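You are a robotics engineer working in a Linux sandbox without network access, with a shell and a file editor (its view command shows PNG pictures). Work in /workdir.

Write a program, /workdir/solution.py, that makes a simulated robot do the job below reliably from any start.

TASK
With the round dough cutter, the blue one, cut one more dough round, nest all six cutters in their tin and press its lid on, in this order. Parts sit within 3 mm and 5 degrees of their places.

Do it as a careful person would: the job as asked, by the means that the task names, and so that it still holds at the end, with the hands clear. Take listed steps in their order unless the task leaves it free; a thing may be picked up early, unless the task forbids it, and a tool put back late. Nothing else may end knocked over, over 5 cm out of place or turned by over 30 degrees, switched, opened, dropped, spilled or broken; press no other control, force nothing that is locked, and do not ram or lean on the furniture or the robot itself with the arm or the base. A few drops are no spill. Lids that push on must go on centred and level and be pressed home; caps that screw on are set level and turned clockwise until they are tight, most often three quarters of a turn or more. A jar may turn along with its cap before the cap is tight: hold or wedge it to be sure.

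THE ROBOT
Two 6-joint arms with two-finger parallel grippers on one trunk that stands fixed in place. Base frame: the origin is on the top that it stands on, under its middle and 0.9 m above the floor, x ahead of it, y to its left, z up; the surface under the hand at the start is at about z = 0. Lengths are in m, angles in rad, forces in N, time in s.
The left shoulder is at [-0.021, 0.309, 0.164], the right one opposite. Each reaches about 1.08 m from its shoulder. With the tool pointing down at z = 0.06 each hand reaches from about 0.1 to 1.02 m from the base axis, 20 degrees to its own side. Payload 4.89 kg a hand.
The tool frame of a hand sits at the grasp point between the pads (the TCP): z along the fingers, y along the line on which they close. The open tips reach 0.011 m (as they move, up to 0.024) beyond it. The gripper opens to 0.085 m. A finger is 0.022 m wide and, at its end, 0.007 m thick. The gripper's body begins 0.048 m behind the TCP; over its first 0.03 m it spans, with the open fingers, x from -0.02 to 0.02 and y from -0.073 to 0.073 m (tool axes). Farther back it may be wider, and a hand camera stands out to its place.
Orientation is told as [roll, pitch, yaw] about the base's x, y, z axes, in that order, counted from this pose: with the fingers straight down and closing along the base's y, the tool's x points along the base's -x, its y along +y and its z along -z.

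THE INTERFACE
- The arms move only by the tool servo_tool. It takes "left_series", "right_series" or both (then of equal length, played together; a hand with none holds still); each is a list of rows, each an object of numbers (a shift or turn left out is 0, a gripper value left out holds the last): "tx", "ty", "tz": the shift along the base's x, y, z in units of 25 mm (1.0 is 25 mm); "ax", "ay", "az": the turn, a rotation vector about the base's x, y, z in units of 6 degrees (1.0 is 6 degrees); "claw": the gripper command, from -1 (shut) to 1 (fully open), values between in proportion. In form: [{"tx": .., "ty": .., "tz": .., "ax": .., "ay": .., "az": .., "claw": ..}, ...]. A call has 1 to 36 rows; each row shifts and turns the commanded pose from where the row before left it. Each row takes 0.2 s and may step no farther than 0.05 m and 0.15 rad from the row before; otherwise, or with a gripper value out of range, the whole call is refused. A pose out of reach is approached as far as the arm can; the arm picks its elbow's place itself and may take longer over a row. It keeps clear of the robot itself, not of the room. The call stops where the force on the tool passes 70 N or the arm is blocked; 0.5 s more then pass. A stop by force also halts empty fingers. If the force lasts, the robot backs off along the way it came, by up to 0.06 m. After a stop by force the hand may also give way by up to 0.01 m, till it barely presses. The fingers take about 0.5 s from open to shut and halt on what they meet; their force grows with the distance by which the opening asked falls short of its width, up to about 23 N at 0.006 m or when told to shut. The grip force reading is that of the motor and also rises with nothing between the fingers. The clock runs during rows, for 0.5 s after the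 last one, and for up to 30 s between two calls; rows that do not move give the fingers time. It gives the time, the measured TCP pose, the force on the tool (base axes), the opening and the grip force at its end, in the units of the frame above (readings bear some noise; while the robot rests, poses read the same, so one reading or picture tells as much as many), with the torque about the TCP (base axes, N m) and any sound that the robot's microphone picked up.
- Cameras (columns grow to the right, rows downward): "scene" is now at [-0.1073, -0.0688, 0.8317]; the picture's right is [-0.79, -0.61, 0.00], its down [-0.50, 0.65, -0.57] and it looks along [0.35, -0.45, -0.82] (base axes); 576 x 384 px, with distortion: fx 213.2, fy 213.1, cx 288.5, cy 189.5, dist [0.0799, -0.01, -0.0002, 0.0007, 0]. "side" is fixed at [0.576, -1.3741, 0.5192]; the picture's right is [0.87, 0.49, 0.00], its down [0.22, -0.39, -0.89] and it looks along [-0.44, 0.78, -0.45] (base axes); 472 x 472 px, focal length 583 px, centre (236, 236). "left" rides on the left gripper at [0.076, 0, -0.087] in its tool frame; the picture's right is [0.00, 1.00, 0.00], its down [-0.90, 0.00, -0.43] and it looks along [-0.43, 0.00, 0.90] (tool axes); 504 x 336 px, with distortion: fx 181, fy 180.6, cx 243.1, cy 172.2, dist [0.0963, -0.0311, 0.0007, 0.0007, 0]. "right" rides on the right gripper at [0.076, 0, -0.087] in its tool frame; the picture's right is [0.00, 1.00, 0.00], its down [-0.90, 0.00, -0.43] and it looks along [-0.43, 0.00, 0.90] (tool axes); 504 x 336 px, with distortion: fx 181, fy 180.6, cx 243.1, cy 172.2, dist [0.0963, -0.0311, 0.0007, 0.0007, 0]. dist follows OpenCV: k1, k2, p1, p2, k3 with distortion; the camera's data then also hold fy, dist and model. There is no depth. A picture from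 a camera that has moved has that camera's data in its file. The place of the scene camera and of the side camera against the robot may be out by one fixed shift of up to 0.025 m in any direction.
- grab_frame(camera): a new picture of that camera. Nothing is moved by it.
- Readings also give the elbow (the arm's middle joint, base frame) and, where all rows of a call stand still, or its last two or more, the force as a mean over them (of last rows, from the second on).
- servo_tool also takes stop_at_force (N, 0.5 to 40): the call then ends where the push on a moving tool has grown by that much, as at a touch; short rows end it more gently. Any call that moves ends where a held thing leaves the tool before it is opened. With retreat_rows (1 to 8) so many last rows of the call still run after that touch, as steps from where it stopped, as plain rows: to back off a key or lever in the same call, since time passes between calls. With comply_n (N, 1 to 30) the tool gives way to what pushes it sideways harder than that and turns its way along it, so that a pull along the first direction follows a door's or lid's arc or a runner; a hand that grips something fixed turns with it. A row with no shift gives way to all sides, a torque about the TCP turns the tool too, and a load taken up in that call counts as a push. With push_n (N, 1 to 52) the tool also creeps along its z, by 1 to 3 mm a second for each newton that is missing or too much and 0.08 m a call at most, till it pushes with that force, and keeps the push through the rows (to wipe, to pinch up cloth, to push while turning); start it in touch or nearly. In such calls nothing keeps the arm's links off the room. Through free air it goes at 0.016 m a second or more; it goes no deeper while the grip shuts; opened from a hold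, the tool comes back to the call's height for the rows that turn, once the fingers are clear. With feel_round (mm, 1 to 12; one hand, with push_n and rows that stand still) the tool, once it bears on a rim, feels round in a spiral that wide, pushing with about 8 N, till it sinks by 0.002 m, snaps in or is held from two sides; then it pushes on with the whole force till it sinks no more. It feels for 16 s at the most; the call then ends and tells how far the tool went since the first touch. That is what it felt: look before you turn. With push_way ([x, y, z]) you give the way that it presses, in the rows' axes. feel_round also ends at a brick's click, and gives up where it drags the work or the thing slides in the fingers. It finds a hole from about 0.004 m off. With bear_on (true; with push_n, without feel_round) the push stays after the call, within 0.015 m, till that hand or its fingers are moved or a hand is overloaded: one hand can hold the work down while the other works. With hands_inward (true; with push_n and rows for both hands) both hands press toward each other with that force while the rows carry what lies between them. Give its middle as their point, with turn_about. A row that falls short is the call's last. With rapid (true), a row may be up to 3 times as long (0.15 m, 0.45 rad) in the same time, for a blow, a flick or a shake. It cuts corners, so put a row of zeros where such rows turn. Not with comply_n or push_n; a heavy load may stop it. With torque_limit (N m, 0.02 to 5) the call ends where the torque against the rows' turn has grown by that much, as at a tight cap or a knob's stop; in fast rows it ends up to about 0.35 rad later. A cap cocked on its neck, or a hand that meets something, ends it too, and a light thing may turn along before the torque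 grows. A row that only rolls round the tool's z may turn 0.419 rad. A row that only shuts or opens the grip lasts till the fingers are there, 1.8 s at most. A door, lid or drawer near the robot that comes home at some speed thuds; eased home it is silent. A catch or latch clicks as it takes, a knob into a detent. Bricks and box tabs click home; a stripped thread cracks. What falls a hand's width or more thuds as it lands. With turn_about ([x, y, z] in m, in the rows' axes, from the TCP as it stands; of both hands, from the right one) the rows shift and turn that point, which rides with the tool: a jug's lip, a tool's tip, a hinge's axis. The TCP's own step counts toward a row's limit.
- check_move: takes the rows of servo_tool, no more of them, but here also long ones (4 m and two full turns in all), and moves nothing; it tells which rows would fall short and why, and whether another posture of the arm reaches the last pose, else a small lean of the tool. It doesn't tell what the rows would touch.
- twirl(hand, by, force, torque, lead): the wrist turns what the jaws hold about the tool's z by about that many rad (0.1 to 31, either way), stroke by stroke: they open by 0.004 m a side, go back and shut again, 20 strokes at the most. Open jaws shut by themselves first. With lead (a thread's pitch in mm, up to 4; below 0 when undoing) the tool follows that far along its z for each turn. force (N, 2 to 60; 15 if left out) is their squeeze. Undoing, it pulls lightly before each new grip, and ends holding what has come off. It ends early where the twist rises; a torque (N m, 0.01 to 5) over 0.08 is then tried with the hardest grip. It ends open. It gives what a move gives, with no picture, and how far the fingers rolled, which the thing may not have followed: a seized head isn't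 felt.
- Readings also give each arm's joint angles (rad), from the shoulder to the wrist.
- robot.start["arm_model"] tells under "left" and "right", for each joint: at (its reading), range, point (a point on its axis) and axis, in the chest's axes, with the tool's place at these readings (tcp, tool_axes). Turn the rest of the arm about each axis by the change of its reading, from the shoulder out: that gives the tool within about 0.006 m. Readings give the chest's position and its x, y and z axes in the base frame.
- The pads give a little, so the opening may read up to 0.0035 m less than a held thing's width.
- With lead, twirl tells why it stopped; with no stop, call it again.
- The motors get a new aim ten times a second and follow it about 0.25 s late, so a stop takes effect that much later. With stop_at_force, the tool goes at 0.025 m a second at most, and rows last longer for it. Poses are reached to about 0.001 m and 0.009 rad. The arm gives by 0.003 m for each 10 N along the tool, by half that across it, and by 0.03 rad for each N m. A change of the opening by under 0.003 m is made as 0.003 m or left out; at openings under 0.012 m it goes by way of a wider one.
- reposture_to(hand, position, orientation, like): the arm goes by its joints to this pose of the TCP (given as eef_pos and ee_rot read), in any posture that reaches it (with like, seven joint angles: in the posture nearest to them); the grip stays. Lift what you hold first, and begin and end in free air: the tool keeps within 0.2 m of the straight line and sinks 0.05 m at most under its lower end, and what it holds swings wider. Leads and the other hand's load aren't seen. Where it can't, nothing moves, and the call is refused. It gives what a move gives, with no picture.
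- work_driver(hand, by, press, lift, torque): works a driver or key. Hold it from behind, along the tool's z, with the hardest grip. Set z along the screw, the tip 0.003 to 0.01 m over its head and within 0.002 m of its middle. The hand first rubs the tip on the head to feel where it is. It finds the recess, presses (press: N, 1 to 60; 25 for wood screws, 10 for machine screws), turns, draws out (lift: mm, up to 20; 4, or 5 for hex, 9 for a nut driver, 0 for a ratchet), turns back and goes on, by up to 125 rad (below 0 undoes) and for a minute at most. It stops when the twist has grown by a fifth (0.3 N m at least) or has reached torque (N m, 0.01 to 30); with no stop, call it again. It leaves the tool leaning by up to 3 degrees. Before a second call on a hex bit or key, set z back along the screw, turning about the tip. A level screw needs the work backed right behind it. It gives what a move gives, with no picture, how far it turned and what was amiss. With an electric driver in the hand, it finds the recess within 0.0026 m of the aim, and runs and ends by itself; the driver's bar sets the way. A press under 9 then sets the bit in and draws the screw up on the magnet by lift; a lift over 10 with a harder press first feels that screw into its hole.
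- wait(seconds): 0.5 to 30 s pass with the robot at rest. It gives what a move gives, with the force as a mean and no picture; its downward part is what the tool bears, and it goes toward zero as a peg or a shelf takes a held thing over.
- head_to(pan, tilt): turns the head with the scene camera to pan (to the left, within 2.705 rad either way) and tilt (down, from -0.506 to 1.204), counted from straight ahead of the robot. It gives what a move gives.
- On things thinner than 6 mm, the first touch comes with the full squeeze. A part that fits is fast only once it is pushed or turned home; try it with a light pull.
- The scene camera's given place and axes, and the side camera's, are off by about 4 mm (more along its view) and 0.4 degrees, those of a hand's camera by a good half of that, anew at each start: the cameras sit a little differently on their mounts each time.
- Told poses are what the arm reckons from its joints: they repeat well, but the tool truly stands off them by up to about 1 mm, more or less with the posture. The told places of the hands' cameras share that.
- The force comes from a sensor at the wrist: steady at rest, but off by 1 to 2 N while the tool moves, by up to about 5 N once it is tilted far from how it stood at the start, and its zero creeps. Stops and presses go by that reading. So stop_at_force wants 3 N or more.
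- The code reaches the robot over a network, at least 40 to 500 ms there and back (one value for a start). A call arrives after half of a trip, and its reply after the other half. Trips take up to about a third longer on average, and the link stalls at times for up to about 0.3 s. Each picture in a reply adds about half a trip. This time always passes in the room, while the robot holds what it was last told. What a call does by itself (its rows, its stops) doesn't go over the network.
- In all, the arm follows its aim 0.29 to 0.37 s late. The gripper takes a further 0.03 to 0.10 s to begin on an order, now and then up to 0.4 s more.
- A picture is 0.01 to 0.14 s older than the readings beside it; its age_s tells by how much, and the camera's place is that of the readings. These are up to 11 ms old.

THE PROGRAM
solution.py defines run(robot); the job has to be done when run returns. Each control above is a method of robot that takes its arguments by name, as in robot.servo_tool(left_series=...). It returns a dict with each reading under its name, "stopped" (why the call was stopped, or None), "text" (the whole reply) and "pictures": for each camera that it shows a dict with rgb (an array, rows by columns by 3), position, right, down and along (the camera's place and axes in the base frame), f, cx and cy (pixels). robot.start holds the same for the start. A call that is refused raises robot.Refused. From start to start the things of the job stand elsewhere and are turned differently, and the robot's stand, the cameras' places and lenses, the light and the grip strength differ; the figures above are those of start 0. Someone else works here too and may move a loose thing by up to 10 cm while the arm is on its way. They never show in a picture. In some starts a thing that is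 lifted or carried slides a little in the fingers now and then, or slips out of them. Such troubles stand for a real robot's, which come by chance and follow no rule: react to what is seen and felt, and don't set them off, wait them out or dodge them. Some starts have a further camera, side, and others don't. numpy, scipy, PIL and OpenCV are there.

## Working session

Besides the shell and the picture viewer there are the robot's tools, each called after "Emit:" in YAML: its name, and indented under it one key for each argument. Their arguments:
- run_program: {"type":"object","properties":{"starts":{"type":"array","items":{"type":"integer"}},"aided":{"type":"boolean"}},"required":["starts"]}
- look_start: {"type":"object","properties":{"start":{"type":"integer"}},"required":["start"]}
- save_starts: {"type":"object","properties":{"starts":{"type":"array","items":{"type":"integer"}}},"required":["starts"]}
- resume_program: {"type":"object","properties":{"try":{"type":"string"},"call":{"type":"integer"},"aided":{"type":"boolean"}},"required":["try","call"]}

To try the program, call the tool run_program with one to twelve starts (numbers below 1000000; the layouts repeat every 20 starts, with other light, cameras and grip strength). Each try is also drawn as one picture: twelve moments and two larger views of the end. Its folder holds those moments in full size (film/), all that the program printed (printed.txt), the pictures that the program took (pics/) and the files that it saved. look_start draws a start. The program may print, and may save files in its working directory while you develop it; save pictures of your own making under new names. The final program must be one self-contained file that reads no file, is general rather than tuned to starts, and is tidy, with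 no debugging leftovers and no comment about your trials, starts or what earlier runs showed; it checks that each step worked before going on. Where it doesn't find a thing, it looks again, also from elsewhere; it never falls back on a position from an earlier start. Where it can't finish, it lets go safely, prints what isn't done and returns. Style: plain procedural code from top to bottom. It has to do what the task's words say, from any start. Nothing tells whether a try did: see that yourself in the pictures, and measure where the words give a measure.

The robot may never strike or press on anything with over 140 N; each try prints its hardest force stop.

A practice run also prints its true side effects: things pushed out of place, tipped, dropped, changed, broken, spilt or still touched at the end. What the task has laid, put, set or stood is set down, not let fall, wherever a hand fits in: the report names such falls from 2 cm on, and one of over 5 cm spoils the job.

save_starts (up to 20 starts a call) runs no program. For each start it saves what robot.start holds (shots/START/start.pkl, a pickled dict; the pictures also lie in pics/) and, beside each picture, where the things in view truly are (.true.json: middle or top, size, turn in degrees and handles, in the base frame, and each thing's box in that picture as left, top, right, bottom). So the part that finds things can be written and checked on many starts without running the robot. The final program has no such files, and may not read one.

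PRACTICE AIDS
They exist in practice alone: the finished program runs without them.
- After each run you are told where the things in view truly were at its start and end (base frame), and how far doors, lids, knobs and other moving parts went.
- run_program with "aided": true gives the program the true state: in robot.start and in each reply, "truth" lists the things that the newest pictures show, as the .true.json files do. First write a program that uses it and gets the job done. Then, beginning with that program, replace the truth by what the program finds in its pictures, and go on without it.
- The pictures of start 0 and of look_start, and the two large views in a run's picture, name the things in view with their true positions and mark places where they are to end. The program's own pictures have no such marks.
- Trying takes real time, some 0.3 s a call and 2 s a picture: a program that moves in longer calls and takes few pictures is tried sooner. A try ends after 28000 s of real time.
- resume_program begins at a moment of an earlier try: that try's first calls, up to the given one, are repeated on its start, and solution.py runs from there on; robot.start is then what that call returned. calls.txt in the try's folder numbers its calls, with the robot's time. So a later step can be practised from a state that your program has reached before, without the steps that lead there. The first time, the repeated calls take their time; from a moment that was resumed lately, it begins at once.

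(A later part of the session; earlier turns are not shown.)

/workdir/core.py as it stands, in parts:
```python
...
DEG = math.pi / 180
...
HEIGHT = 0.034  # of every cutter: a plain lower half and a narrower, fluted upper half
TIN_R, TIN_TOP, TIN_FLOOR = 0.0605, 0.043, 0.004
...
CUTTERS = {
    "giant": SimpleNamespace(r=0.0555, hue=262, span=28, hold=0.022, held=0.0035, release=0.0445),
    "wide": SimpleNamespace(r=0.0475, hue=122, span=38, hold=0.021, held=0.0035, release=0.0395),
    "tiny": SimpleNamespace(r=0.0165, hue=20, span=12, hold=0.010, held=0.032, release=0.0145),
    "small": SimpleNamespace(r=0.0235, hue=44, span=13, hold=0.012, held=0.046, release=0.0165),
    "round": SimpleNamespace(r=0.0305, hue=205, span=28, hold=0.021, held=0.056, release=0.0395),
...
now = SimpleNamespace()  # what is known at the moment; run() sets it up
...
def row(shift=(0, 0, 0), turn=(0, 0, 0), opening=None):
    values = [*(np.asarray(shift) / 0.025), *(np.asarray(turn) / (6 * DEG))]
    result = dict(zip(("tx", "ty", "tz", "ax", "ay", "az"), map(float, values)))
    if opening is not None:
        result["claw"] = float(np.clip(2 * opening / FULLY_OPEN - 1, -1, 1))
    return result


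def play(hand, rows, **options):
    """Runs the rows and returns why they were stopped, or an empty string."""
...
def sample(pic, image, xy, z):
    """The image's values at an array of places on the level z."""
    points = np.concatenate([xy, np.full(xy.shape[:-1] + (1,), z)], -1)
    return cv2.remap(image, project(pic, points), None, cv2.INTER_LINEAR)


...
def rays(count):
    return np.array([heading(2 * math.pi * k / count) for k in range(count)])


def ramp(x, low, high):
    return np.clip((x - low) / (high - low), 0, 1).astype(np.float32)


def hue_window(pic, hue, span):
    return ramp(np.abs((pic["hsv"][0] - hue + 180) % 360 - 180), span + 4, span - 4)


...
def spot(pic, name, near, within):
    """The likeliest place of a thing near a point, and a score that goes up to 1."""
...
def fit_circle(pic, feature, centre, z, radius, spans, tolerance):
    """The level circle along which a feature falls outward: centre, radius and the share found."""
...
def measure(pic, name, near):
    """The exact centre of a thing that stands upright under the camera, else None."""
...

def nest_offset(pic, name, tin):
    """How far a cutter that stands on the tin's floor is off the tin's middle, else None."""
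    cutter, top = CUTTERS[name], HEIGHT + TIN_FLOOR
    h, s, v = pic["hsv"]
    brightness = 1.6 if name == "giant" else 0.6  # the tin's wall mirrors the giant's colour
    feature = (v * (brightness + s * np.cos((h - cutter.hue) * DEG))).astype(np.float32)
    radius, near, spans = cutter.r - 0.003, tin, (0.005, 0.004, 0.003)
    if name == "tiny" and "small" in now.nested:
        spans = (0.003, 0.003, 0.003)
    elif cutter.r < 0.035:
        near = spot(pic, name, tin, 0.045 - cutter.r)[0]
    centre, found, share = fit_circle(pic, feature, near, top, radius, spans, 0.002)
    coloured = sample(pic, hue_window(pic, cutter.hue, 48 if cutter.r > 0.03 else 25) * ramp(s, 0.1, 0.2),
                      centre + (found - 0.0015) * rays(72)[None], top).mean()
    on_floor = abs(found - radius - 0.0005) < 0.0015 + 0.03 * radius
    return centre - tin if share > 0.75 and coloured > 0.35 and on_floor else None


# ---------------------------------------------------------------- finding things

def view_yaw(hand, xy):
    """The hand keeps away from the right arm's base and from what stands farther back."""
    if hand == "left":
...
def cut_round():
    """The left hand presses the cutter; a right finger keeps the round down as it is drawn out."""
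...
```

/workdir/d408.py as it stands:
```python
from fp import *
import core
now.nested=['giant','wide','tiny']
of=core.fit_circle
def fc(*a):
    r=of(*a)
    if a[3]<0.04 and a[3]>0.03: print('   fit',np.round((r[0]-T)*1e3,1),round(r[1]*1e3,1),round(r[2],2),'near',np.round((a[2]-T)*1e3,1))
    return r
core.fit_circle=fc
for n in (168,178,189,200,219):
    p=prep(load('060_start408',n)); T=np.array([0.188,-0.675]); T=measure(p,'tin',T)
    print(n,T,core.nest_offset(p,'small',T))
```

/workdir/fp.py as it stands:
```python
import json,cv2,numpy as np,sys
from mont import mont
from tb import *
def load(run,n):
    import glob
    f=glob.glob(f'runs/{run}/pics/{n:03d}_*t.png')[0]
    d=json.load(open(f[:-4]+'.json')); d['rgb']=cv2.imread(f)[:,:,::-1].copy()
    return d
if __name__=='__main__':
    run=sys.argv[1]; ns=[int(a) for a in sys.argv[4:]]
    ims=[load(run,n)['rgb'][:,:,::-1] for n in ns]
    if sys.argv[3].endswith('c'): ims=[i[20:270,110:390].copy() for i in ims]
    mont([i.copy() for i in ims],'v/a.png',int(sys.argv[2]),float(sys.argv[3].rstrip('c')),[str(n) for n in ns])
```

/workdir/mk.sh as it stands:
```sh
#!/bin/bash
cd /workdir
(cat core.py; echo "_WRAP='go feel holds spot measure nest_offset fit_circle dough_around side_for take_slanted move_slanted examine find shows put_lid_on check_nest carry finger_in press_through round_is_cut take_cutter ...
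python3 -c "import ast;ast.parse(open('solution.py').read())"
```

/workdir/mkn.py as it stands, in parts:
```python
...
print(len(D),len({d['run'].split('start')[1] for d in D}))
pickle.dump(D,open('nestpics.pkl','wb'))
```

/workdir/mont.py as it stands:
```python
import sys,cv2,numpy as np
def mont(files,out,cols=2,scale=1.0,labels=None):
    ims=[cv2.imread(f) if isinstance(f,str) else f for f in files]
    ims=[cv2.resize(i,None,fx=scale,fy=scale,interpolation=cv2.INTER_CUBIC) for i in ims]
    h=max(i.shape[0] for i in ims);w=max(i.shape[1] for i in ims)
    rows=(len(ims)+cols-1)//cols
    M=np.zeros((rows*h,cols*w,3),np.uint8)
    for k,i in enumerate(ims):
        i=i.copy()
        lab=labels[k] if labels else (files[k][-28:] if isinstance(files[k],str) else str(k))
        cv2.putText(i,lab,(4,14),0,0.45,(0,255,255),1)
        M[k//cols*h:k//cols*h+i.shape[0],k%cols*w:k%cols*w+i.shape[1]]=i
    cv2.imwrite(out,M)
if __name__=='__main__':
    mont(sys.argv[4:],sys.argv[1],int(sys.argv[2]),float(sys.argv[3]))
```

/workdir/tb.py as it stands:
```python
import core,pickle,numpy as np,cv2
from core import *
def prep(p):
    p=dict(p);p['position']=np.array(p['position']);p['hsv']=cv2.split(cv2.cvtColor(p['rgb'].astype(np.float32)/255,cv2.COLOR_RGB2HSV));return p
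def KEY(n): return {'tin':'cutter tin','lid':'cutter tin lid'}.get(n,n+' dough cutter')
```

```bash
cd /workdir; cat > en5.py <<'E'
import pickle,sys,collections
from tb import *
from multiprocessing import Pool
cv2.setNumThreads(1)
D=pickle.load(open('nestpics.pkl','rb'))
order=list(CUTTERS)
def aug(rgb,seed):
    if seed==0: return rgb,''
    r=np.random.default_rng(seed)
    g=np.exp(r.uniform(-0.35,0.35)); cast=1+r.uniform(-0.07,0.07,3); b=r.uniform(-0.6,0.7); sat=r.uniform(0.85,1.15)
    x=rgb.astype(np.float32)
    m=x.mean(2,keepdims=True); x=(m+sat*(x-m))*g*cast
    if b>0.2: x=cv2.GaussianBlur(x,(0,0),b)
    elif b<0: x=x-b*(x-cv2.GaussianBlur(x,(0,0),1.0))
    x=x+r.normal(0,2,x.shape)
    return np.clip(x,0,255).astype(np.uint8),'g%.2f b%.1f s%.2f c%s'%(g,b,sat,cast.round(2))
exec(open('variants.py').read())
def one(a):
    i,seed=a; d=D[i]; p=dict(d['pic']); p['rgb'],desc=aug(p['rgb'],seed and seed*1000+i)
    pic=prep(p); inn=[n for n,o in d['off'].items() if np.hypot(*o[:2])<0.02 and abs(o[2])<0.002]
    t=measure(pic,'tin',d['tin']); out=[]
    if t is None: return [('all','tin','miss',None,(d['run'],d['k'],i,seed,desc))]
    for name in order:
        if name not in inn and any(m not in inn for m in order[:order.index(name)]): continue
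        now.nested=[m for m in inn if m!=name]
        for vn,f in V.items():
            o=f(pic,name,t)
            if name in inn:
                e=None if o is None else float(np.linalg.norm(o-d['off'][name][:2]))
                kind='miss' if o is None else 'err' if e>0.002 else 'ok'
            else: e=None; kind='neg' if o is None else 'FP'
            out.append((vn,name,kind,e,(d['run'],d['k'],i,seed,desc,None if name not in d['off'] else (d['off'][name]*1e3).round().tolist())))
    return out
if __name__=='__main__':
    seeds=[int(s) for s in sys.argv[1].split(',')]
    with Pool(2) as P: R=[x for r in P.map(one,[(i,s) for s in seeds for i in range(len(D))],20) for x in r]
    pickle.dump(R,open('en5.pkl','wb'))
    print('tin misses',sum(r[0]=='all' for r in R))
    for vn in V:
        print(vn,' | '.join('%s %s e%.2f'%(n,dict(collections.Counter(r[2] for r in R if r[0]==vn and r[1]==n and r[2] not in('ok','neg'))),1e3*np.mean([r[3] for r in R if r[0]==vn and r[1]==n and r[2]=='ok'])) for n in order))
E
cat > variants.py <<'E'
def mk(bright=0.6,multi=True,sh=0.75,col=0.35):
  def f(pic, name, tin):
    cutter, top = CUTTERS[name], HEIGHT + TIN_FLOOR
    h, s, v = pic["hsv"]
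    brightness = 1.6 if name == "giant" else bright if cutter.r<0.025 else 0.6
    feature = (v * (brightness + s * np.cos((h - cutter.hue) * DEG))).astype(np.float32)
    colour = hue_window(pic, cutter.hue, 48 if cutter.r > 0.03 else 25) * ramp(s, 0.1, 0.2)
    radius = cutter.r - 0.003
    starts=[(tin,0.003 if name=='tiny' else 0.005)]
    if cutter.r < 0.035 and not (name=='tiny' and 'small' in now.nested):
        near=spot(pic, name, tin, 0.045 - cutter.r)[0]
        starts=[(near,0.005),(near,0.003),(tin,0.003)]
    else: near=tin
    if multi: starts+=[(near+0.002*u,0.003) for u in rays(4)]
    best,score=None,sh
    for near,span in starts:
        centre, found, share = fit_circle(pic, feature, near, top, radius, (span,0.003,0.003), 0.002)
        coloured = sample(pic, colour, centre + (found - 0.0015) * rays(72)[None], top).mean()
        on_floor = abs(found - radius - 0.0005) < 0.0015 + 0.03 * radius
        if share > score and coloured > col and on_floor: best,score=centre-tin,share
    return best
  return f
V=dict(old=nest_offset,few=mk(multi=False),multi=mk(),dim=mk(0.3))
E
time python3 en5.py 0,1
```

```text
tin misses 0
old giant {} e0.49 | wide {} e0.51 | tiny {'miss': 6} e0.61 | small {'miss': 2} e0.62 | round {} e0.50 | large {'miss': 2} e0.59
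few giant {} e0.49 | wide {} e0.51 | tiny {'miss': 6} e0.61 | small {} e0.63 | round {'FP': 2} e0.50 | large {'miss': 2} e0.59
multi giant {} e0.49 | wide {} e0.51 | tiny {'miss': 4} e0.61 | small {} e0.63 | round {'FP': 2} e0.50 | large {'miss': 2} e0.59
dim giant {} e0.49 | wide {} e0.51 | tiny {'miss': 7} e0.60 | small {} e0.62 | round {'FP': 2} e0.50 | large {'miss': 2} e0.59
real	2m20.803s
user	4m26.155s
sys	0m4.617s
```

```bash
cd /workdir; cat > shw.py <<'E'
import pickle,sys
from en5 import *
from mont import mont
R=pickle.load(open('en5.pkl','rb')); ims=[];lab=[]
for r in R:
    if r[0] in sys.argv[1].split(',') and r[2] not in ('ok','neg'):
        print(r[:4],r[4]); i,seed=r[4][2:4]
        ims.append(aug(D[i]['pic']['rgb'],seed and seed*1000+i)[0][20:220,140:350,::-1].copy()); lab.append(f'{r[1]} {r[2]} {i}')
mont(ims[:12],'v/a.png',4,1.5,lab)
E
python3 shw.py few
```

```text
('few', 'tiny', 'miss', None) ('026_start118', 52, 212, 0, '', [1.0, 1.0, 0.0])
('few', 'round', 'FP', None) ('038_start144', 35, 407, 0, '', None)
('few', 'tiny', 'miss', None) ('040_start302', 80, 472, 0, '', [7.0, 0.0, 0.0])
('few', 'round', 'FP', None) ('017_start15', 33, 20, 1, 'g1.06 b-0.5 s0.98 c[0.97 0.94 1.03]', None)
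('few', 'tiny', 'miss', None) ('021_start102', 32, 60, 1, 'g1.40 b-0.3 s0.88 c[0.94 1.06 0.99]', [-1.0, 0.0, 0.0])
('few', 'large', 'miss', None) ('021_start102', 51, 65, 1, 'g1.42 b0.0 s0.88 c[0.96 1.05 1.03]', [0.0, -2.0, 0.0])
('few', 'tiny', 'miss', None) ('024_start25', 41, 156, 1, 'g1.26 b0.3 s1.01 c[0.94 1.03 0.97]', [1.0, 0.0, 0.0])
('few', 'large', 'miss', None) ('024_start25', 41, 156, 1, 'g1.26 b0.3 s1.01 c[0.94 1.03 0.97]', [-1.0, 0.0, 0.0])
('few', 'tiny', 'miss', None) ('026_start118', 52, 212, 1, 'g0.86 b0.5 s0.93 c[1.04 0.96 0.97]', [1.0, 1.0, 0.0])
('few', 'tiny', 'miss', None) ('040_start302', 80, 472, 1, 'g1.09 b-0.3 s0.99 c[0.98 1.03 1.05]', [7.0, 0.0, 0.0])
```

View /workdir/v/a.png

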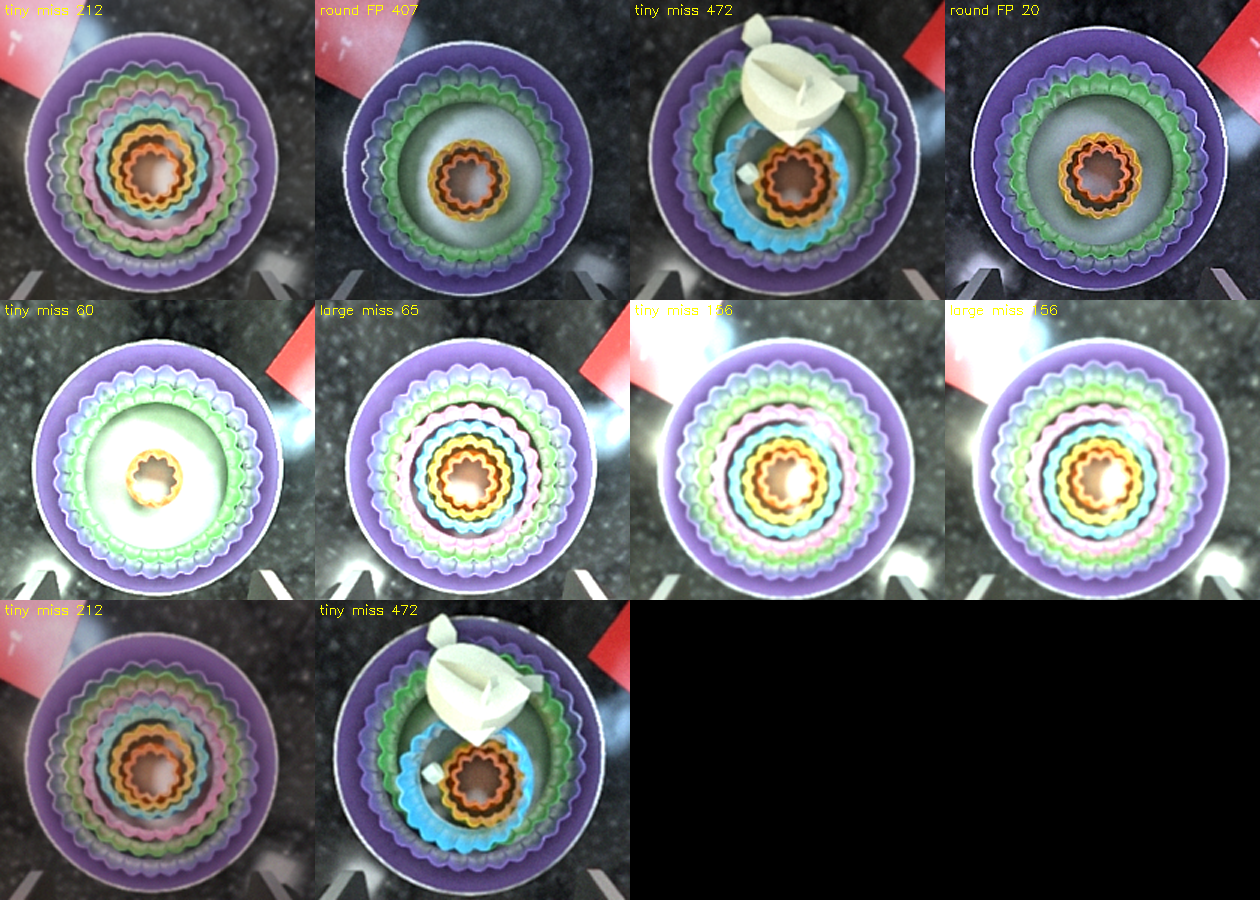

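```bash
cd /workdir; cat > en6.py <<'E'
from en5 import *
def cands(pic,name,tin):
    cutter, top = CUTTERS[name], HEIGHT + TIN_FLOOR
    h, s, v = pic["hsv"]
    brightness = 1.6 if name == "giant" else 0.6
    feature = (v * (brightness + s * np.cos((h - cutter.hue) * DEG))).astype(np.float32)
    colour = hue_window(pic, cutter.hue, 48 if cutter.r > 0.03 else 25) * ramp(s, 0.1, 0.2)
    radius = cutter.r - 0.003
    near=spot(pic, name, tin, 0.045 - cutter.r)[0] if cutter.r<0.035 else tin
    out=[]
    for lab,st,span in (('t3',tin,0.003),('t5',tin,0.005),('n3',near,0.003),('n5',near,0.005)):
        centre, found, share = fit_circle(pic, feature, st, top, radius, (span,0.003,0.003), 0.002)
        ring=lambda im,r: sample(pic, im, centre + r * rays(72)[None], top)
        out.append(dict(lab=lab,o=centre-tin,dr=found-radius-0.0005,share=share,col=float(ring(colour,found-0.0015).mean()),
             con=float(np.median(ring(feature,found-0.001)-ring(feature,found+0.0015))/ring(feature,found-0.001).mean())))
    return out
def one(a):
    i,seed=a; d=D[i]; p=dict(d['pic']); p['rgb'],desc=aug(p['rgb'],seed and seed*1000+i)
    pic=prep(p); inn=[n for n,o in d['off'].items() if np.hypot(*o[:2])<0.02 and abs(o[2])<0.002]
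    t=measure(pic,'tin',d['tin']); out=[]
    if t is None: return []
    for name in order:
        if name not in inn and any(m not in inn for m in order[:order.index(name)]): continue
        out.append(dict(i=i,seed=seed,name=name,inn=inn,off=d['off'].get(name),c=cands(pic,name,t)))
    return out
if __name__=='__main__':
    with Pool(2) as P: R=[x for r in P.map(one,[(i,s) for s in (0,1,2,3) for i in range(len(D))],20) for x in r]
    pickle.dump(R,open('en6.pkl','wb'))
E
time python3 en6.py; cat > en7.py <<'E'
import pickle,numpy as np
from tb import *
R=pickle.load(open('en6.pkl','rb'))
for n in CUTTERS:
    rad=CUTTERS[n].r-0.003
    for lab in ('pos','neg'):
        C=[c for r in R if r['name']==n and (n in r['inn'])==(lab=='pos') for c in r['c'] if c['share']>0.7 and abs(c['dr'])<0.0015+0.03*rad and (lab=='neg' and c['col']>0.15 or lab=='pos' and np.linalg.norm(c['o']-r['off'][:2])<0.002)]
        if not C: print(n,lab,'-'); continue
        q=(0,0.2,1,50) if lab=='pos' else (50,90,100)
        print(n,lab,len(C),*[k+str(np.percentile([c[k] for c in C],q).round(2)) for k in ('share','col','con')], 'dr',(np.percentile([c['dr'] for c in C],(0,1,50,99,100))*1e3).round(1))
E
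python3 en7.py
```

```text
giant pos 7888 share[0.78 0.93 0.98 1.  ] col[0.51 0.65 0.76 0.98] con[0.06 0.09 0.12 0.25] dr [-2.  -1.8 -0.   2.8  2.9]
giant neg -
wide pos 6048 share[0.9  0.93 0.96 1.  ] col[0.63 0.7  0.85 1.  ] con[0.22 0.24 0.26 0.43] dr [-1.9 -1.8 -0.2  2.2  2.5]
wide neg -
tiny pos 3611 share[0.78 0.82 0.89 1.  ] col[0.22 0.52 0.71 1.  ] con[0.15 0.18 0.24 0.47] dr [-0.3 -0.2  0.4  1.3  1.6]
tiny neg -
small pos 2735 share[0.96 0.97 0.99 1.  ] col[0.81 0.94 0.99 1.  ] con[0.34 0.35 0.38 0.68] dr [-1.  -0.9 -0.1  1.2  1.2]
small neg 23 share[0.74 0.76 0.78] col[0.27 0.33 0.4 ] con[0.09 0.12 0.16] dr [-2.1 -2.  -0.8  1.5  1.5]
round pos 1744 share[0.96 0.96 0.97 1.  ] col[0.78 0.78 0.86 1.  ] con[0.32 0.33 0.35 0.58] dr [-1.  -0.9  0.1  1.5  1.6]
round neg 6 share[0.76 0.84 0.87] col[0.59 0.86 0.86] con[0.11 0.15 0.15] dr [-2.2 -2.   2.   2.1  2.1]
large pos 880 share[0.89 0.89 0.93 1.  ] col[0.03 0.03 0.19 0.97] con[0.26 0.26 0.27 0.45] dr [-1.6 -1.6 -0.3  1.8  1.8]
large neg -
real	1m55.051s
user	3m36.886s
sys	0m8.836s
```

```bash
cd /workdir; cat > en7.py <<'E'
import pickle,numpy as np
from tb import *
R=pickle.load(open('en6.pkl','rb'))
for n in CUTTERS:
    rad=CUTTERS[n].r-0.003
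    C=[c for r in R if r['name']==n and n not in r['inn'] for c in r['c'] if c['share']>0.7 and abs(c['dr'])<0.0015+0.03*rad]
    print(n,'neg pics',sum(r['name']==n and n not in r['inn'] for r in R),len(C),*([k+str(np.percentile([c[k] for c in C],(50,90,100)).round(2)) for k in ('share','col','con')] if C else []))
def ev(labs,accept):
    out={}
    for r in R:
        n=r['name']; rad=CUTTERS[n].r-0.003
        C=[c for c in r['c'] if c['lab'] in labs and abs(c['dr'])<0.0015+0.03*rad and accept(n,c)]
        c=max(C,key=lambda c:c['share']) if C else None
        k=None
        if n in r['inn']: k='miss' if c is None else 'err' if np.linalg.norm(c['o']-r['off'][:2])>0.002 else None
        elif c: k='FP'
        if k: out.setdefault(n+' '+k,[]).append((r['i'],r['seed']))
    print(labs,{k:(len(v),sorted({i for i,_ in v})[:6]) for k,v in out.items()})
A=lambda n,c:c['share']>0.75 and (c['col']>0.35 if n in('giant','wide') else c['con']>0.18 and (c['col']>0.2 or n=='large'))
for labs in (('t3','n5'),('t3','n3','n5'),('t3','t5','n3','n5'),('t5','n3')): ev(labs,A)
B=lambda n,c:c['share']>0.75 and (c['col']>0.35 if n=='giant' else c['con']>0.18)
for labs in (('t3','n5'),('t3','n3','n5')): ev(labs,B)
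E
python3 en7.py
```

```text
giant neg pics 264 2 share[0.71 0.71 0.71] col[0. 0. 0.] con[0.01 0.01 0.01]
wide neg pics 456 1172 share[0.76 0.82 0.94] col[0.   0.   0.05] con[0.23 0.28 0.39]
tiny neg pics 580 9 share[0.71 0.74 0.76] col[0. 0. 0.] con[0.04 0.06 0.07]
small neg pics 252 25 share[0.73 0.76 0.78] col[0.26 0.32 0.4 ] con[0.09 0.13 0.16]
round neg pics 252 10 share[0.77 0.86 0.87] col[0.4  0.86 0.86] con[0.12 0.16 0.16]
large neg pics 216 648 share[0.84 0.91 0.97] col[0. 0. 0.] con[0.27 0.37 0.57]
('t3', 'n5') {'large FP': (205, [6, 13, 22, 29, 46, 54]), 'tiny miss': (11, [62, 155, 156, 192, 212, 465])}
('t3', 'n3', 'n5') {'large FP': (205, [6, 13, 22, 29, 46, 54]), 'tiny miss': (7, [62, 155, 156, 192, 465])}
('t3', 't5', 'n3', 'n5') {'large FP': (205, [6, 13, 22, 29, 46, 54]), 'tiny miss': (7, [62, 155, 156, 192, 465])}
('t5', 'n3') {'large FP': (205, [6, 13, 22, 29, 46, 54]), 'tiny miss': (8, [62, 155, 156, 192, 465])}
('t3', 'n5') {'large FP': (205, [6, 13, 22, 29, 46, 54]), 'wide FP': (237, [16, 32, 42, 57, 58, 68]), 'tiny miss': (11, [62, 155, 156, 192, 212, 465])}
('t3', 'n3', 'n5') {'large FP': (205, [6, 13, 22, 29, 46, 54]), 'wide FP': (237, [16, 32, 42, 57, 58, 68]), 'tiny miss': (7, [62, 155, 156, 192, 465])}
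```

```bash
cd /workdir; python3 - <<'E'
s=open('core.py').read()
a=s.index('def nest_offset'); b=s.index('# ---------------------------------------------------------------- finding things')
s=s[:a]+'''def nest_offset(pic, name, tin):
    """How far a cutter that stands on the tin's floor is off the tin's middle, else None."""
    cutter, top = CUTTERS[name], HEIGHT + TIN_FLOOR
    h, s, v = pic["hsv"]
    brightness = 1.6 if name == "giant" else 0.6  # the tin's wall mirrors the giant's colour
    feature = (v * (brightness + s * np.cos((h - cutter.hue) * DEG))).astype(np.float32)
    colour = hue_window(pic, cutter.hue, 48 if cutter.r > 0.03 else 25) * ramp(s, 0.1, 0.2)
    least_step = 0.22 if name in ("small", "round") else 0  # the bare floor can have their hues, but no edge
    near = spot(pic, name, tin, 0.045 - cutter.r)[0] if cutter.r < 0.035 else tin
    radius, best_share, offset = cutter.r - 0.003, 0.75, None
    for start, span in ((tin, 0.003), (near, 0.003), (near, 0.005)):
        centre, found, share = fit_circle(pic, feature, start, top, radius, (span, 0.003, 0.003), 0.002)
        wall, beyond = (centre + (found + outward) * rays(72)[None] for outward in (-0.001, 0.0015))
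        inside, outside = sample(pic, feature, wall, top), sample(pic, feature, beyond, top)
        distinct = sample(pic, colour, wall, top).mean() > 0.15 and np.median(inside - outside) > least_step * inside.mean()
        on_floor = abs(found - radius - 0.0005) < 0.0015 + 0.03 * radius
        if share > best_share and distinct and on_floor:
            best_share, offset = share, centre - tin
    return offset


'''+s[b:]
open('core.py','w').write(s)
E
echo "V=dict(new=nest_offset)" > variants.py; python3 d408.py | grep -v fit; time python3 en5.py 0,1,2,4; python3 shw.py new; ls runs/060_start402/pics | grep left.png | tr '\n' ' ';  ls runs/060_start403/pics | grep left.png | tr '\n' ' '
```

```text
168 [ 0.19089029 -0.67457602] [-0.00028949  0.00044109]
178 [ 0.19058042 -0.67442489] [-0.00027968  0.00023968]
189 [ 0.19053278 -0.67419814] [-0.00023708  0.0002787 ]
200 [ 0.19072299 -0.6743512 ] [-0.00029465  0.00036158]
219 [ 0.19051445 -0.67456863] [-0.00022556  0.00029563]
tin misses 0
new giant {} e0.49 | wide {} e0.51 | tiny {'miss': 5} e0.61 | small {} e0.63 | round {} e0.50 | large {} e0.59
('new', 'tiny', 'miss', None) ('024_start25', 41, 156, 1, 'g1.26 b0.3 s1.01 c[0.94 1.03 0.97]', [1.0, 0.0, 0.0])
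('new', 'tiny', 'miss', None) ('021_start102', 39, 62, 2, 'g1.31 b0.7 s0.95 c[0.96 1.02 1.  ]', [0.0, -1.0, 0.0])
('new', 'tiny', 'miss', None) ('024_start25', 41, 156, 2, 'g1.19 b-0.4 s0.85 c[1.02 1.   1.05]', [1.0, 0.0, 0.0])
('new', 'tiny', 'miss', None) ('024_start25', 36, 155, 4, 'g1.32 b0.1 s0.88 c[0.94 1.   0.97]', [1.0, 0.0, 0.0])
('new', 'tiny', 'miss', None) ('040_start301', 31, 463, 4, 'g1.36 b0.5 s0.96 c[0.95 0.98 1.06]', [0.0, 1.0, 0.0])
000_left.png 005_left.png 012_left.png 013_left.png 025_left.png 038_left.png 039_left.png 041_left.png 042_left.png 045_left.png 046_left.png 052_left.png 068_left.png 084_left.png 000_left.png 005_left.png 009_left.png 010_left.png 012_left.png 013_left.png 016_left.png 017_left.png 023_left.png 038_left.png 054_left.png 
real	1m26.122s
user	2m41.909s
sys	0m8.026s
```

```bash
cd /workdir; python3 - <<'E'
from fp import *
L=[('402',5),('402',25),('402',39),('402',46),('402',52),('402',68),('402',84),('403',5),('403',17),('403',23),('403',38),('403',54)]
mont([load('060_start'+r,n)['rgb'][:,:,::-1].copy() for r,n in L],'v/a.png',4,0.7,[f'{r}:{n}' for r,n in L])
E
sed -n 30,50p runs/060_start403/calls.txt | cut -c1-150
```

```text
30 51.5 s grab_frame
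31 52.8 s servo_tool
32 53.9 s servo_tool
33 56.5 s servo_tool
34 64.8 s servo_tool
35 64.9 s check_move
36 65.8 s servo_tool
37 68.8 s servo_tool
38 70.5 s servo_tool
39 71.7 s servo_tool
40 73.4 s servo_tool
41 77.7 s servo_tool
42 77.8 s grab_frame
43 79.1 s servo_tool
44 81.9 s servo_tool
45 86.2 s servo_tool
46 86.3 s grab_frame
47 89.0 s servo_tool
48 89.1 s grab_frame
49 92.0 s servo_tool
50 94.1 s servo_tool
```

View /workdir/v/a.png

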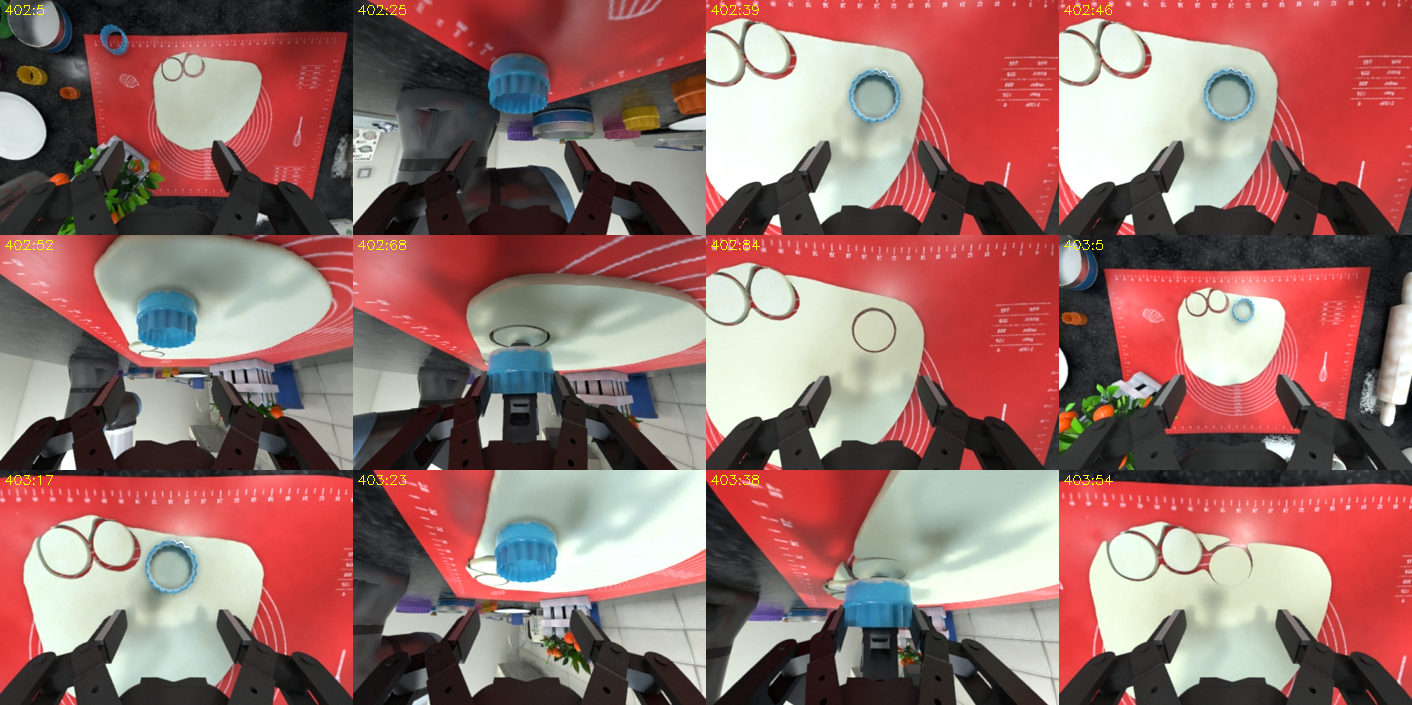

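```bash
cd /workdir; cat > probe.py <<'E'
def _S(tag):
    r=now.robot.grab_frame(camera='left'); T={t['name']:t for t in r['truth']}
    s,k=T.get('dough sheet',{}),T.get('round dough cutter',{})
    print(tag,'sheet',s.get('centre'),s.get('top_z'),'cutter',k.get('centre'),k.get('foot_top_z'),k.get('tilt'),'L',now.reply['left_eef_pos'],now.reply['left_force'],'RF',now.reply['right_force'])
def _probe(robot):
    now.robot, now.reply, now.camera_shift = robot, robot.start, {'left': np.zeros(3), 'right': np.zeros(3)}
    print(robot.start['text'][:200])
    play('left',[row()])
    _S('0')
    play("left", [row((0, 0, -0.0007))] * 25, stop_at_force=10); _S('press')
    for k in range(2): play('left',[row()]*3); _S('wait')
    for k in range(4): play("left", [row((0, 0, 0.005))]); _S('up')
_run=_probe
E
./mk.sh probe.py; sed -n 22,32p runs/060_start403/calls.txt;  sed -n 1,22p runs/060_start403/calls.txt | tr '\n' ';'
```

```text
22 37.4 s servo_tool
23 39.3 s servo_tool
24 41.8 s servo_tool
25 44.3 s servo_tool
26 45.1 s servo_tool
27 49.1 s servo_tool
28 50.6 s servo_tool
29 51.4 s servo_tool
30 51.5 s grab_frame
31 52.8 s servo_tool
32 53.9 s servo_tool
1 5.1 s servo_tool;2 6.0 s servo_tool;3 8.2 s servo_tool;4 8.3 s grab_frame;5 9.9 s servo_tool;6 11.9 s servo_tool;7 12.0 s grab_frame;8 12.2 s grab_frame;9 15.5 s servo_tool;10 15.6 s grab_frame;11 15.8 s grab_frame;12 19.1 s servo_tool;13 19.2 s grab_frame;14 19.4 s grab_frame;15 19.5 s check_move;16 20.8 s servo_tool;17 24.2 s servo_tool;18 25.1 s servo_tool;19 25.2 s grab_frame;20 27.9 s servo_tool;21 29.8 s servo_tool;22 37.4 s servo_tool;
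```

Emit:
resume_program:
  try: "060_start403"
  call: 26
  aided: true

```text
start 403: the program ran to its end; ended at 57 s after 16 calls; force stops 0; side effects: cutter is still touched; picture: runs/061_start403/film.png
truly, at the start (base frame, m): round dough cutter middle [0.302, -0.232, 0.025], turned -83.0 degrees; dough sheet middle [0.389, -0.266, 0.004]; cutter tin middle [0.191, -0.674, 0.022], turned -88.0 degrees; giant dough cutter middle [0.018, -0.818, 0.017], turned -157.0 degrees; wide dough cutter middle [0.162, -0.815, 0.017], turned -90.0 degrees; large dough cutter middle [0.272, -0.88, 0.017], turned -21.0 degrees; small dough cutter middle [0.306, -0.767, 0.017], turned -170.0 degrees; tiny dough cutter middle [0.327, -0.686, 0.017], turned -166.0 degrees; cutter tin lid middle [0.039, -1.018, 0.019], turned 4.0 degrees; serving plate middle [0.45, -0.83, 0.01], turned -90.0 degrees; mug middle [0.51, -0.985, 0.048], turned -150.0 degrees; kitchen scale middle [0.32, -1.07, 0.009], turned -90.0 degrees; rolling pin middle [0.43, 0.19, 0.028], turned 2.0 degrees; silicone baking mat middle [0.45, -0.25, 0.0], its own corners [[0.199, 0.1, 0.0], [0.199, -0.6, 0.0], [0.702, -0.6, 0.0], [0.702, 0.1, 0.0]], 99% lying open; measuring jug middle [0.64, -0.815, 0.073], turned -120.0 degrees; kitchen scale tare button middle [0.234, -1.125, 0.019], slid to -0.0 (shut 0.0, open 0.002)
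truly, at the end (base frame, m): round dough cutter middle [0.302, -0.233, 0.038], turned -83.0 degrees; dough sheet middle [0.397, -0.261, 0.005]; cutter tin middle [0.191, -0.674, 0.022], turned -88.0 degrees; giant dough cutter middle [0.018, -0.818, 0.017], turned -157.0 degrees; wide dough cutter middle [0.162, -0.815, 0.017], turned -90.0 degrees; large dough cutter middle [0.272, -0.88, 0.017], turned -21.0 degrees; small dough cutter middle [0.306, -0.767, 0.017], turned -170.0 degrees; tiny dough cutter middle [0.327, -0.686, 0.017], turned -166.0 degrees; cutter tin lid middle [0.039, -1.018, 0.019], turned 4.0 degrees; dough round middle [0.282, -0.295, 0.006]; dough round middle [0.29, -0.355, 0.005]; dough scrap middle [0.26, -0.335, 0.004]; silicone baking mat middle [0.455, -0.248, 0.0], its own corners [[0.208, 0.096, 0.0], [0.197, -0.589, 0.0], [0.701, -0.6, 0.0], [0.702, 0.1, 0.0]], 99% lying open; artificial mandarin plant middle [0.568, -0.517, 0.119], turned -40.0 degrees; side plate middle [0.107, -0.25, -0.351], turned -115.0 degrees; rolling pin middle [0.43, 0.19, 0.028], turned 2.0 degrees
truly, parts that move: kitchen scale tare button slides from 0 (shut) to 2 (open) mm: -0 at the start, -0 to -0 on the way, -0 at the end
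clock: 45.1
left_eef_pos: [0.3022, -0.2338, 0.0417]
left_ee_rot: [-0.007, -0.876, -1.215]
left_force: [-3.1, -2.4, 2.5]
left_ft_torque: [-0.09, -0.09, 0.1]
left_width: 0.0599
left_gripper_force: 37.0

0 sheet [0.396, -0.262, 0.005] 0.008 cutter [0.302, -0.233, 0.025] [0.008, 0.042] 1 L [0.3022, -0.2338, 0.0418] [-3.1, -2.4, 2.6] RF [0.7, -0.5, 0.5]
press sheet [0.397, -0.261, 0.005] 0.017 cutter [0.302, -0.234, 0.018] [0.001, 0.035] 0 L [0.3025, -0.2342, 0.0345] [-1.8, 0.5, 1.4] RF [0.4, -0.9, 1.0]
wait sheet [0.397, -0.261, 0.005] 0.017 cutter [0.302, -0.233, 0.018] [0.001, 0.035] 0 L [0.3031, -0.2334, 0.0346] [-1.2, 0.7, 0.4] RF [0.6, -0.4, 0.6]
wait sheet [0.397, -0.261, 0.005] 0.017 cutter [0.302, -0.233, 0.018] [0.001, 0.035] 0 L [0.3031, -0.2334, 0.0346] [-1.1, 0.6, 0.4] RF [0.4, -0.7, 0.6]
up sheet [0.397, -0.261, 0.005] 0.014 cutter [0.302, -0.233, 0.022] [0.005, 0.04] 0 L [0.3029, -0.2332, 0.0389] [-1.3, 0.2, -1.2] RF [0.5, -0.4, 0.6]
up sheet [0.397, -0.261, 0.005] 0.011 cutter [0.302, -0.233, 0.028] [0.01, 0.046] 1 L [0.3028, -0.2331, 0.0442] [-1.3, 0.4, -1.8] RF [0.8, -0.7, 0.5]
up sheet [0.397, -0.261, 0.005] 0.016 cutter [0.302, -0.233, 0.033] [0.015, 0.05] 1 L [0.3027, -0.2334, 0.0494] [-0.9, 0.3, -1.8] RF [0.7, -0.5, 0.5]
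up sheet [0.397, -0.261, 0.005] 0.01 cutter [0.302, -0.233, 0.038] [0.02, 0.056] 1 L [0.3029, -0.2333, 0.0546] [-1.1, 0.3, -1.5] RF [0.7, -0.5, 0.5]
```

```bash
cd /workdir; cat > probe.py <<'E'
_play=play
_last=[None]
def play(hand,rows,**o):
    s=_play(hand,rows,**o)
    r=now.robot.grab_frame(camera='left'); T={t['name']:t for t in r['truth']}
    sh,k=T.get('dough sheet',{}),T.get('round dough cutter',{})
    print(hand,len(rows),o,'sheet',sh.get('centre'),'cutter',k.get('centre'),'P',now.reply[hand+'_eef_pos'],now.reply[hand+'_force'])
    return s
def stamp(*a): raise SystemExit
def _probe(robot):
    now.robot, now.reply, now.camera_shift = robot, robot.start, {'left': np.zeros(3), 'right': np.zeros(3)}
    now.places, now.nested, now.landing_errors, now.doubts = {}, [], [], []
    try: cut_round()
    except SystemExit: pass
_run=_probe
E
./mk.sh probe.py
```

```text
(no output)
```

Emit:
run_program:
  starts: [403]
  aided: true

```text
start 403: the program ran to its end; ended at 45 s after 41 calls; force stops 0; side effects: cutter is still touched; picture: runs/062_start403/film.png
truly, at the start (base frame, m): round dough cutter middle [0.302, -0.232, 0.025], turned -83.0 degrees; dough sheet middle [0.389, -0.266, 0.004]; cutter tin middle [0.191, -0.674, 0.022], turned -88.0 degrees; giant dough cutter middle [0.018, -0.818, 0.017], turned -157.0 degrees; wide dough cutter middle [0.162, -0.815, 0.017], turned -90.0 degrees; large dough cutter middle [0.272, -0.88, 0.017], turned -21.0 degrees; small dough cutter middle [0.306, -0.767, 0.017], turned -170.0 degrees; tiny dough cutter middle [0.327, -0.686, 0.017], turned -166.0 degrees; cutter tin lid middle [0.039, -1.018, 0.019], turned 4.0 degrees; serving plate middle [0.45, -0.83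, 0.01], turned -90.0 degrees; mug middle [0.51, -0.985, 0.048], turned -150.0 degrees; kitchen scale middle [0.32, -1.07, 0.009], turned -90.0 degrees; rolling pin middle [0.43, 0.19, 0.028], turned 2.0 degrees; silicone baking mat middle [0.45, -0.25, 0.0], its own corners [[0.199, 0.1, 0.0], [0.199, -0.6, 0.0], [0.702, -0.6, 0.0], [0.702, 0.1, 0.0]], 99% lying open; measuring jug middle [0.64, -0.815, 0.073], turned -120.0 degrees; kitchen scale tare button middle [0.234, -1.125, 0.019], slid to -0.0 (shut 0.0, open 0.002)
truly, at the end (base frame, m): round dough cutter middle [0.302, -0.233, 0.024], turned -84.0 degrees; dough sheet middle [0.389, -0.266, 0.005]; cutter tin middle [0.191, -0.674, 0.022], turned -88.0 degrees; giant dough cutter middle [0.018, -0.818, 0.017], turned -157.0 degrees; wide dough cutter middle [0.162, -0.815, 0.017], turned -90.0 degrees; large dough cutter middle [0.272, -0.88, 0.017], turned -21.0 degrees; small dough cutter middle [0.306, -0.767, 0.017], turned -170.0 degrees; tiny dough cutter middle [0.327, -0.686, 0.017], turned -166.0 degrees; cutter tin lid middle [0.039, -1.018, 0.019], turned 4.0 degrees; dough round middle [0.274, -0.304, 0.006]; dough round middle [0.284, -0.364, 0.005]; dough scrap middle [0.252, -0.345, 0.004]; silicone baking mat middle [0.45, -0.25, 0.0], its own corners [[0.199, 0.1, 0.0], [0.199, -0.6, 0.0], [0.702, -0.6, 0.0], [0.702, 0.1, 0.0]], 99% lying open; artificial mandarin plant middle [0.569, -0.517, 0.119], turned -40.0 degrees; side plate middle [0.107, -0.25, -0.351], turned -115.0 degrees; rolling pin middle [0.43, 0.19, 0.028], turned 2.0 degrees
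truly, parts that move: kitchen scale tare button slides from 0 (shut) to 2 (open) mm: -0 at the start, -0 to -0 on the way, -0 at the end
right 22 {} sheet [0.389, -0.266, 0.004] cutter [0.302, -0.232, 0.025] P [-0.2579, -0.7378, 0.2993] [-0.2, -0.9, 0.0]
left 1 {} sheet [0.389, -0.266, 0.004] cutter [0.302, -0.232, 0.025] P [0.4734, -0.0429, 0.2901] [-0.3, -0.4, -0.7]
left 8 {} sheet [0.389, -0.266, 0.004] cutter [0.302, -0.232, 0.025] P [0.4106, -0.2701, 0.2903] [-0.6, 0.3, 0.3]
left 3 {} sheet [0.389, -0.266, 0.004] cutter [0.302, -0.232, 0.025] P [0.3508, -0.2315, 0.2903] [-0.4, 0.3, 0.1]
left 7 {} sheet [0.389, -0.266, 0.004] cutter [0.302, -0.232, 0.025] P [0.3516, -0.2327, 0.0744] [-1.2, 0.1, 0.8]
left 13 {} sheet [0.389, -0.266, 0.004] cutter [0.302, -0.232, 0.025] P [0.3013, -0.283, 0.0742] [0.3, -0.5, 0.4]
left 13 {} sheet [0.389, -0.266, 0.004] cutter [0.302, -0.232, 0.025] P [0.3518, -0.2316, 0.0753] [-0.6, -0.2, 0.2]
left 3 {} sheet [0.389, -0.266, 0.004] cutter [0.302, -0.232, 0.025] P [0.3516, -0.2314, 0.1199] [-0.9, 0.3, -0.4]
left 14 {} sheet [0.389, -0.266, 0.004] cutter [0.302, -0.232, 0.025] P [0.3016, -0.2337, 0.1231] [-0.5, 0.5, -0.7]
left 1 {} sheet [0.389, -0.266, 0.004] cutter [0.302, -0.232, 0.025] P [0.3024, -0.233, 0.0904] [-0.9, 0.1, 0.0]
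left 3 {'stop_at_force': 6} sheet [0.389, -0.266, 0.004] cutter [0.302, -0.232, 0.025] P [0.3026, -0.233, 0.0422] [-1.1, 0.2, -0.1]
left 2 {} sheet [0.389, -0.266, 0.005] cutter [0.302, -0.233, 0.024] P [0.3025, -0.233, 0.042] [-1.0, 0.4, -0.3]
right 35 {} sheet [0.389, -0.266, 0.005] cutter [0.302, -0.233, 0.024] P [0.3408, -0.3402, 0.2716] [0.5, -0.6, 0.4]
right 6 {} sheet [0.389, -0.266, 0.005] cutter [0.302, -0.233, 0.024] P [0.336, -0.3274, 0.0653] [0.2, -1.0, 0.5]
right 3 {'stop_at_force': 5} sheet [0.389, -0.266, 0.005] cutter [0.302, -0.233, 0.024] P [0.3204, -0.2842, 0.0661] [-0.4, -1.3, 0.5]
right 3 {'stop_at_force': 5} sheet [0.389, -0.266, 0.005] cutter [0.302, -0.233, 0.024] P [0.3215, -0.2836, 0.0217] [-0.8, -0.8, 0.7]
```

```bash
cd /workdir; cat > probe.py <<'E'
def _probe(robot):
    for cam in ('left','scene','side'):
        try: r=robot.grab_frame(camera=cam)
        except Exception as e: print(cam,'none'); continue
        T={t['name']:t for t in r['truth']}
        print(cam,T.get('dough sheet',{}).get('centre'))
    print(robot.start['right_joint angles'],robot.start['right_eef_pos'],robot.start['left_eef_pos'],robot.start['left_force'])
_run=_probe
E
./mk.sh probe.py
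```

```text
(no output)
```

Emit:
resume_program:
  try: "060_start403"
  call: 22
  aided: true

```text
start 403: the program ran to its end; ended at 38 s after 3 calls; force stops 0; side effects: cutter is still touched; picture: runs/063_start403/film.png
truly, at the start (base frame, m): round dough cutter middle [0.302, -0.232, 0.025], turned -83.0 degrees; dough sheet middle [0.389, -0.266, 0.004]; cutter tin middle [0.191, -0.674, 0.022], turned -88.0 degrees; giant dough cutter middle [0.018, -0.818, 0.017], turned -157.0 degrees; wide dough cutter middle [0.162, -0.815, 0.017], turned -90.0 degrees; large dough cutter middle [0.272, -0.88, 0.017], turned -21.0 degrees; small dough cutter middle [0.306, -0.767, 0.017], turned -170.0 degrees; tiny dough cutter middle [0.327, -0.686, 0.017], turned -166.0 degrees; cutter tin lid middle [0.039, -1.018, 0.019], turned 4.0 degrees; serving plate middle [0.45, -0.83, 0.01], turned -90.0 degrees; mug middle [0.51, -0.985, 0.048], turned -150.0 degrees; kitchen scale middle [0.32, -1.07, 0.009], turned -90.0 degrees; rolling pin middle [0.43, 0.19, 0.028], turned 2.0 degrees; silicone baking mat middle [0.45, -0.25, 0.0], its own corners [[0.199, 0.1, 0.0], [0.199, -0.6, 0.0], [0.702, -0.6, 0.0], [0.702, 0.1, 0.0]], 99% lying open; measuring jug middle [0.64, -0.815, 0.073], turned -120.0 degrees; kitchen scale tare button middle [0.234, -1.125, 0.019], slid to -0.0 (shut 0.0, open 0.002)
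truly, at the end (base frame, m): round dough cutter middle [0.301, -0.233, 0.025], turned -84.0 degrees; dough sheet middle [0.392, -0.265, 0.005]; cutter tin middle [0.191, -0.674, 0.022], turned -88.0 degrees; giant dough cutter middle [0.018, -0.818, 0.017], turned -157.0 degrees; wide dough cutter middle [0.162, -0.815, 0.017], turned -90.0 degrees; large dough cutter middle [0.272, -0.88, 0.017], turned -21.0 degrees; small dough cutter middle [0.306, -0.767, 0.017], turned -170.0 degrees; tiny dough cutter middle [0.327, -0.686, 0.017], turned -166.0 degrees; cutter tin lid middle [0.039, -1.018, 0.019], turned 4.0 degrees; dough round middle [0.277, -0.302, 0.006]; dough scrap middle [0.255, -0.343, 0.004]; dough round middle [0.286, -0.362, 0.005]; silicone baking mat middle [0.451, -0.25, 0.0], its own corners [[0.2, 0.098, 0.0], [0.198, -0.597, 0.0], [0.701, -0.6, 0.0], [0.702, 0.1, 0.0]], 99% lying open; artificial mandarin plant middle [0.569, -0.517, 0.119], turned -40.0 degrees; side plate middle [0.107, -0.25, -0.351], turned -115.0 degrees; rolling pin middle [0.43, 0.19, 0.028], turned 2.0 degrees
truly, parts that move: kitchen scale tare button slides from 0 (shut) to 2 (open) mm: -0 at the start, -0 to -0 on the way, -0 at the end
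left none
scene none
side none
[-0.201, -0.583, 0.0, 2.168, 1.59, 1.573, -0.55] [0.3406, -0.3404, 0.2714] [0.3015, -0.2333, 0.0418] [-3.4, -1.5, 1.7]
```

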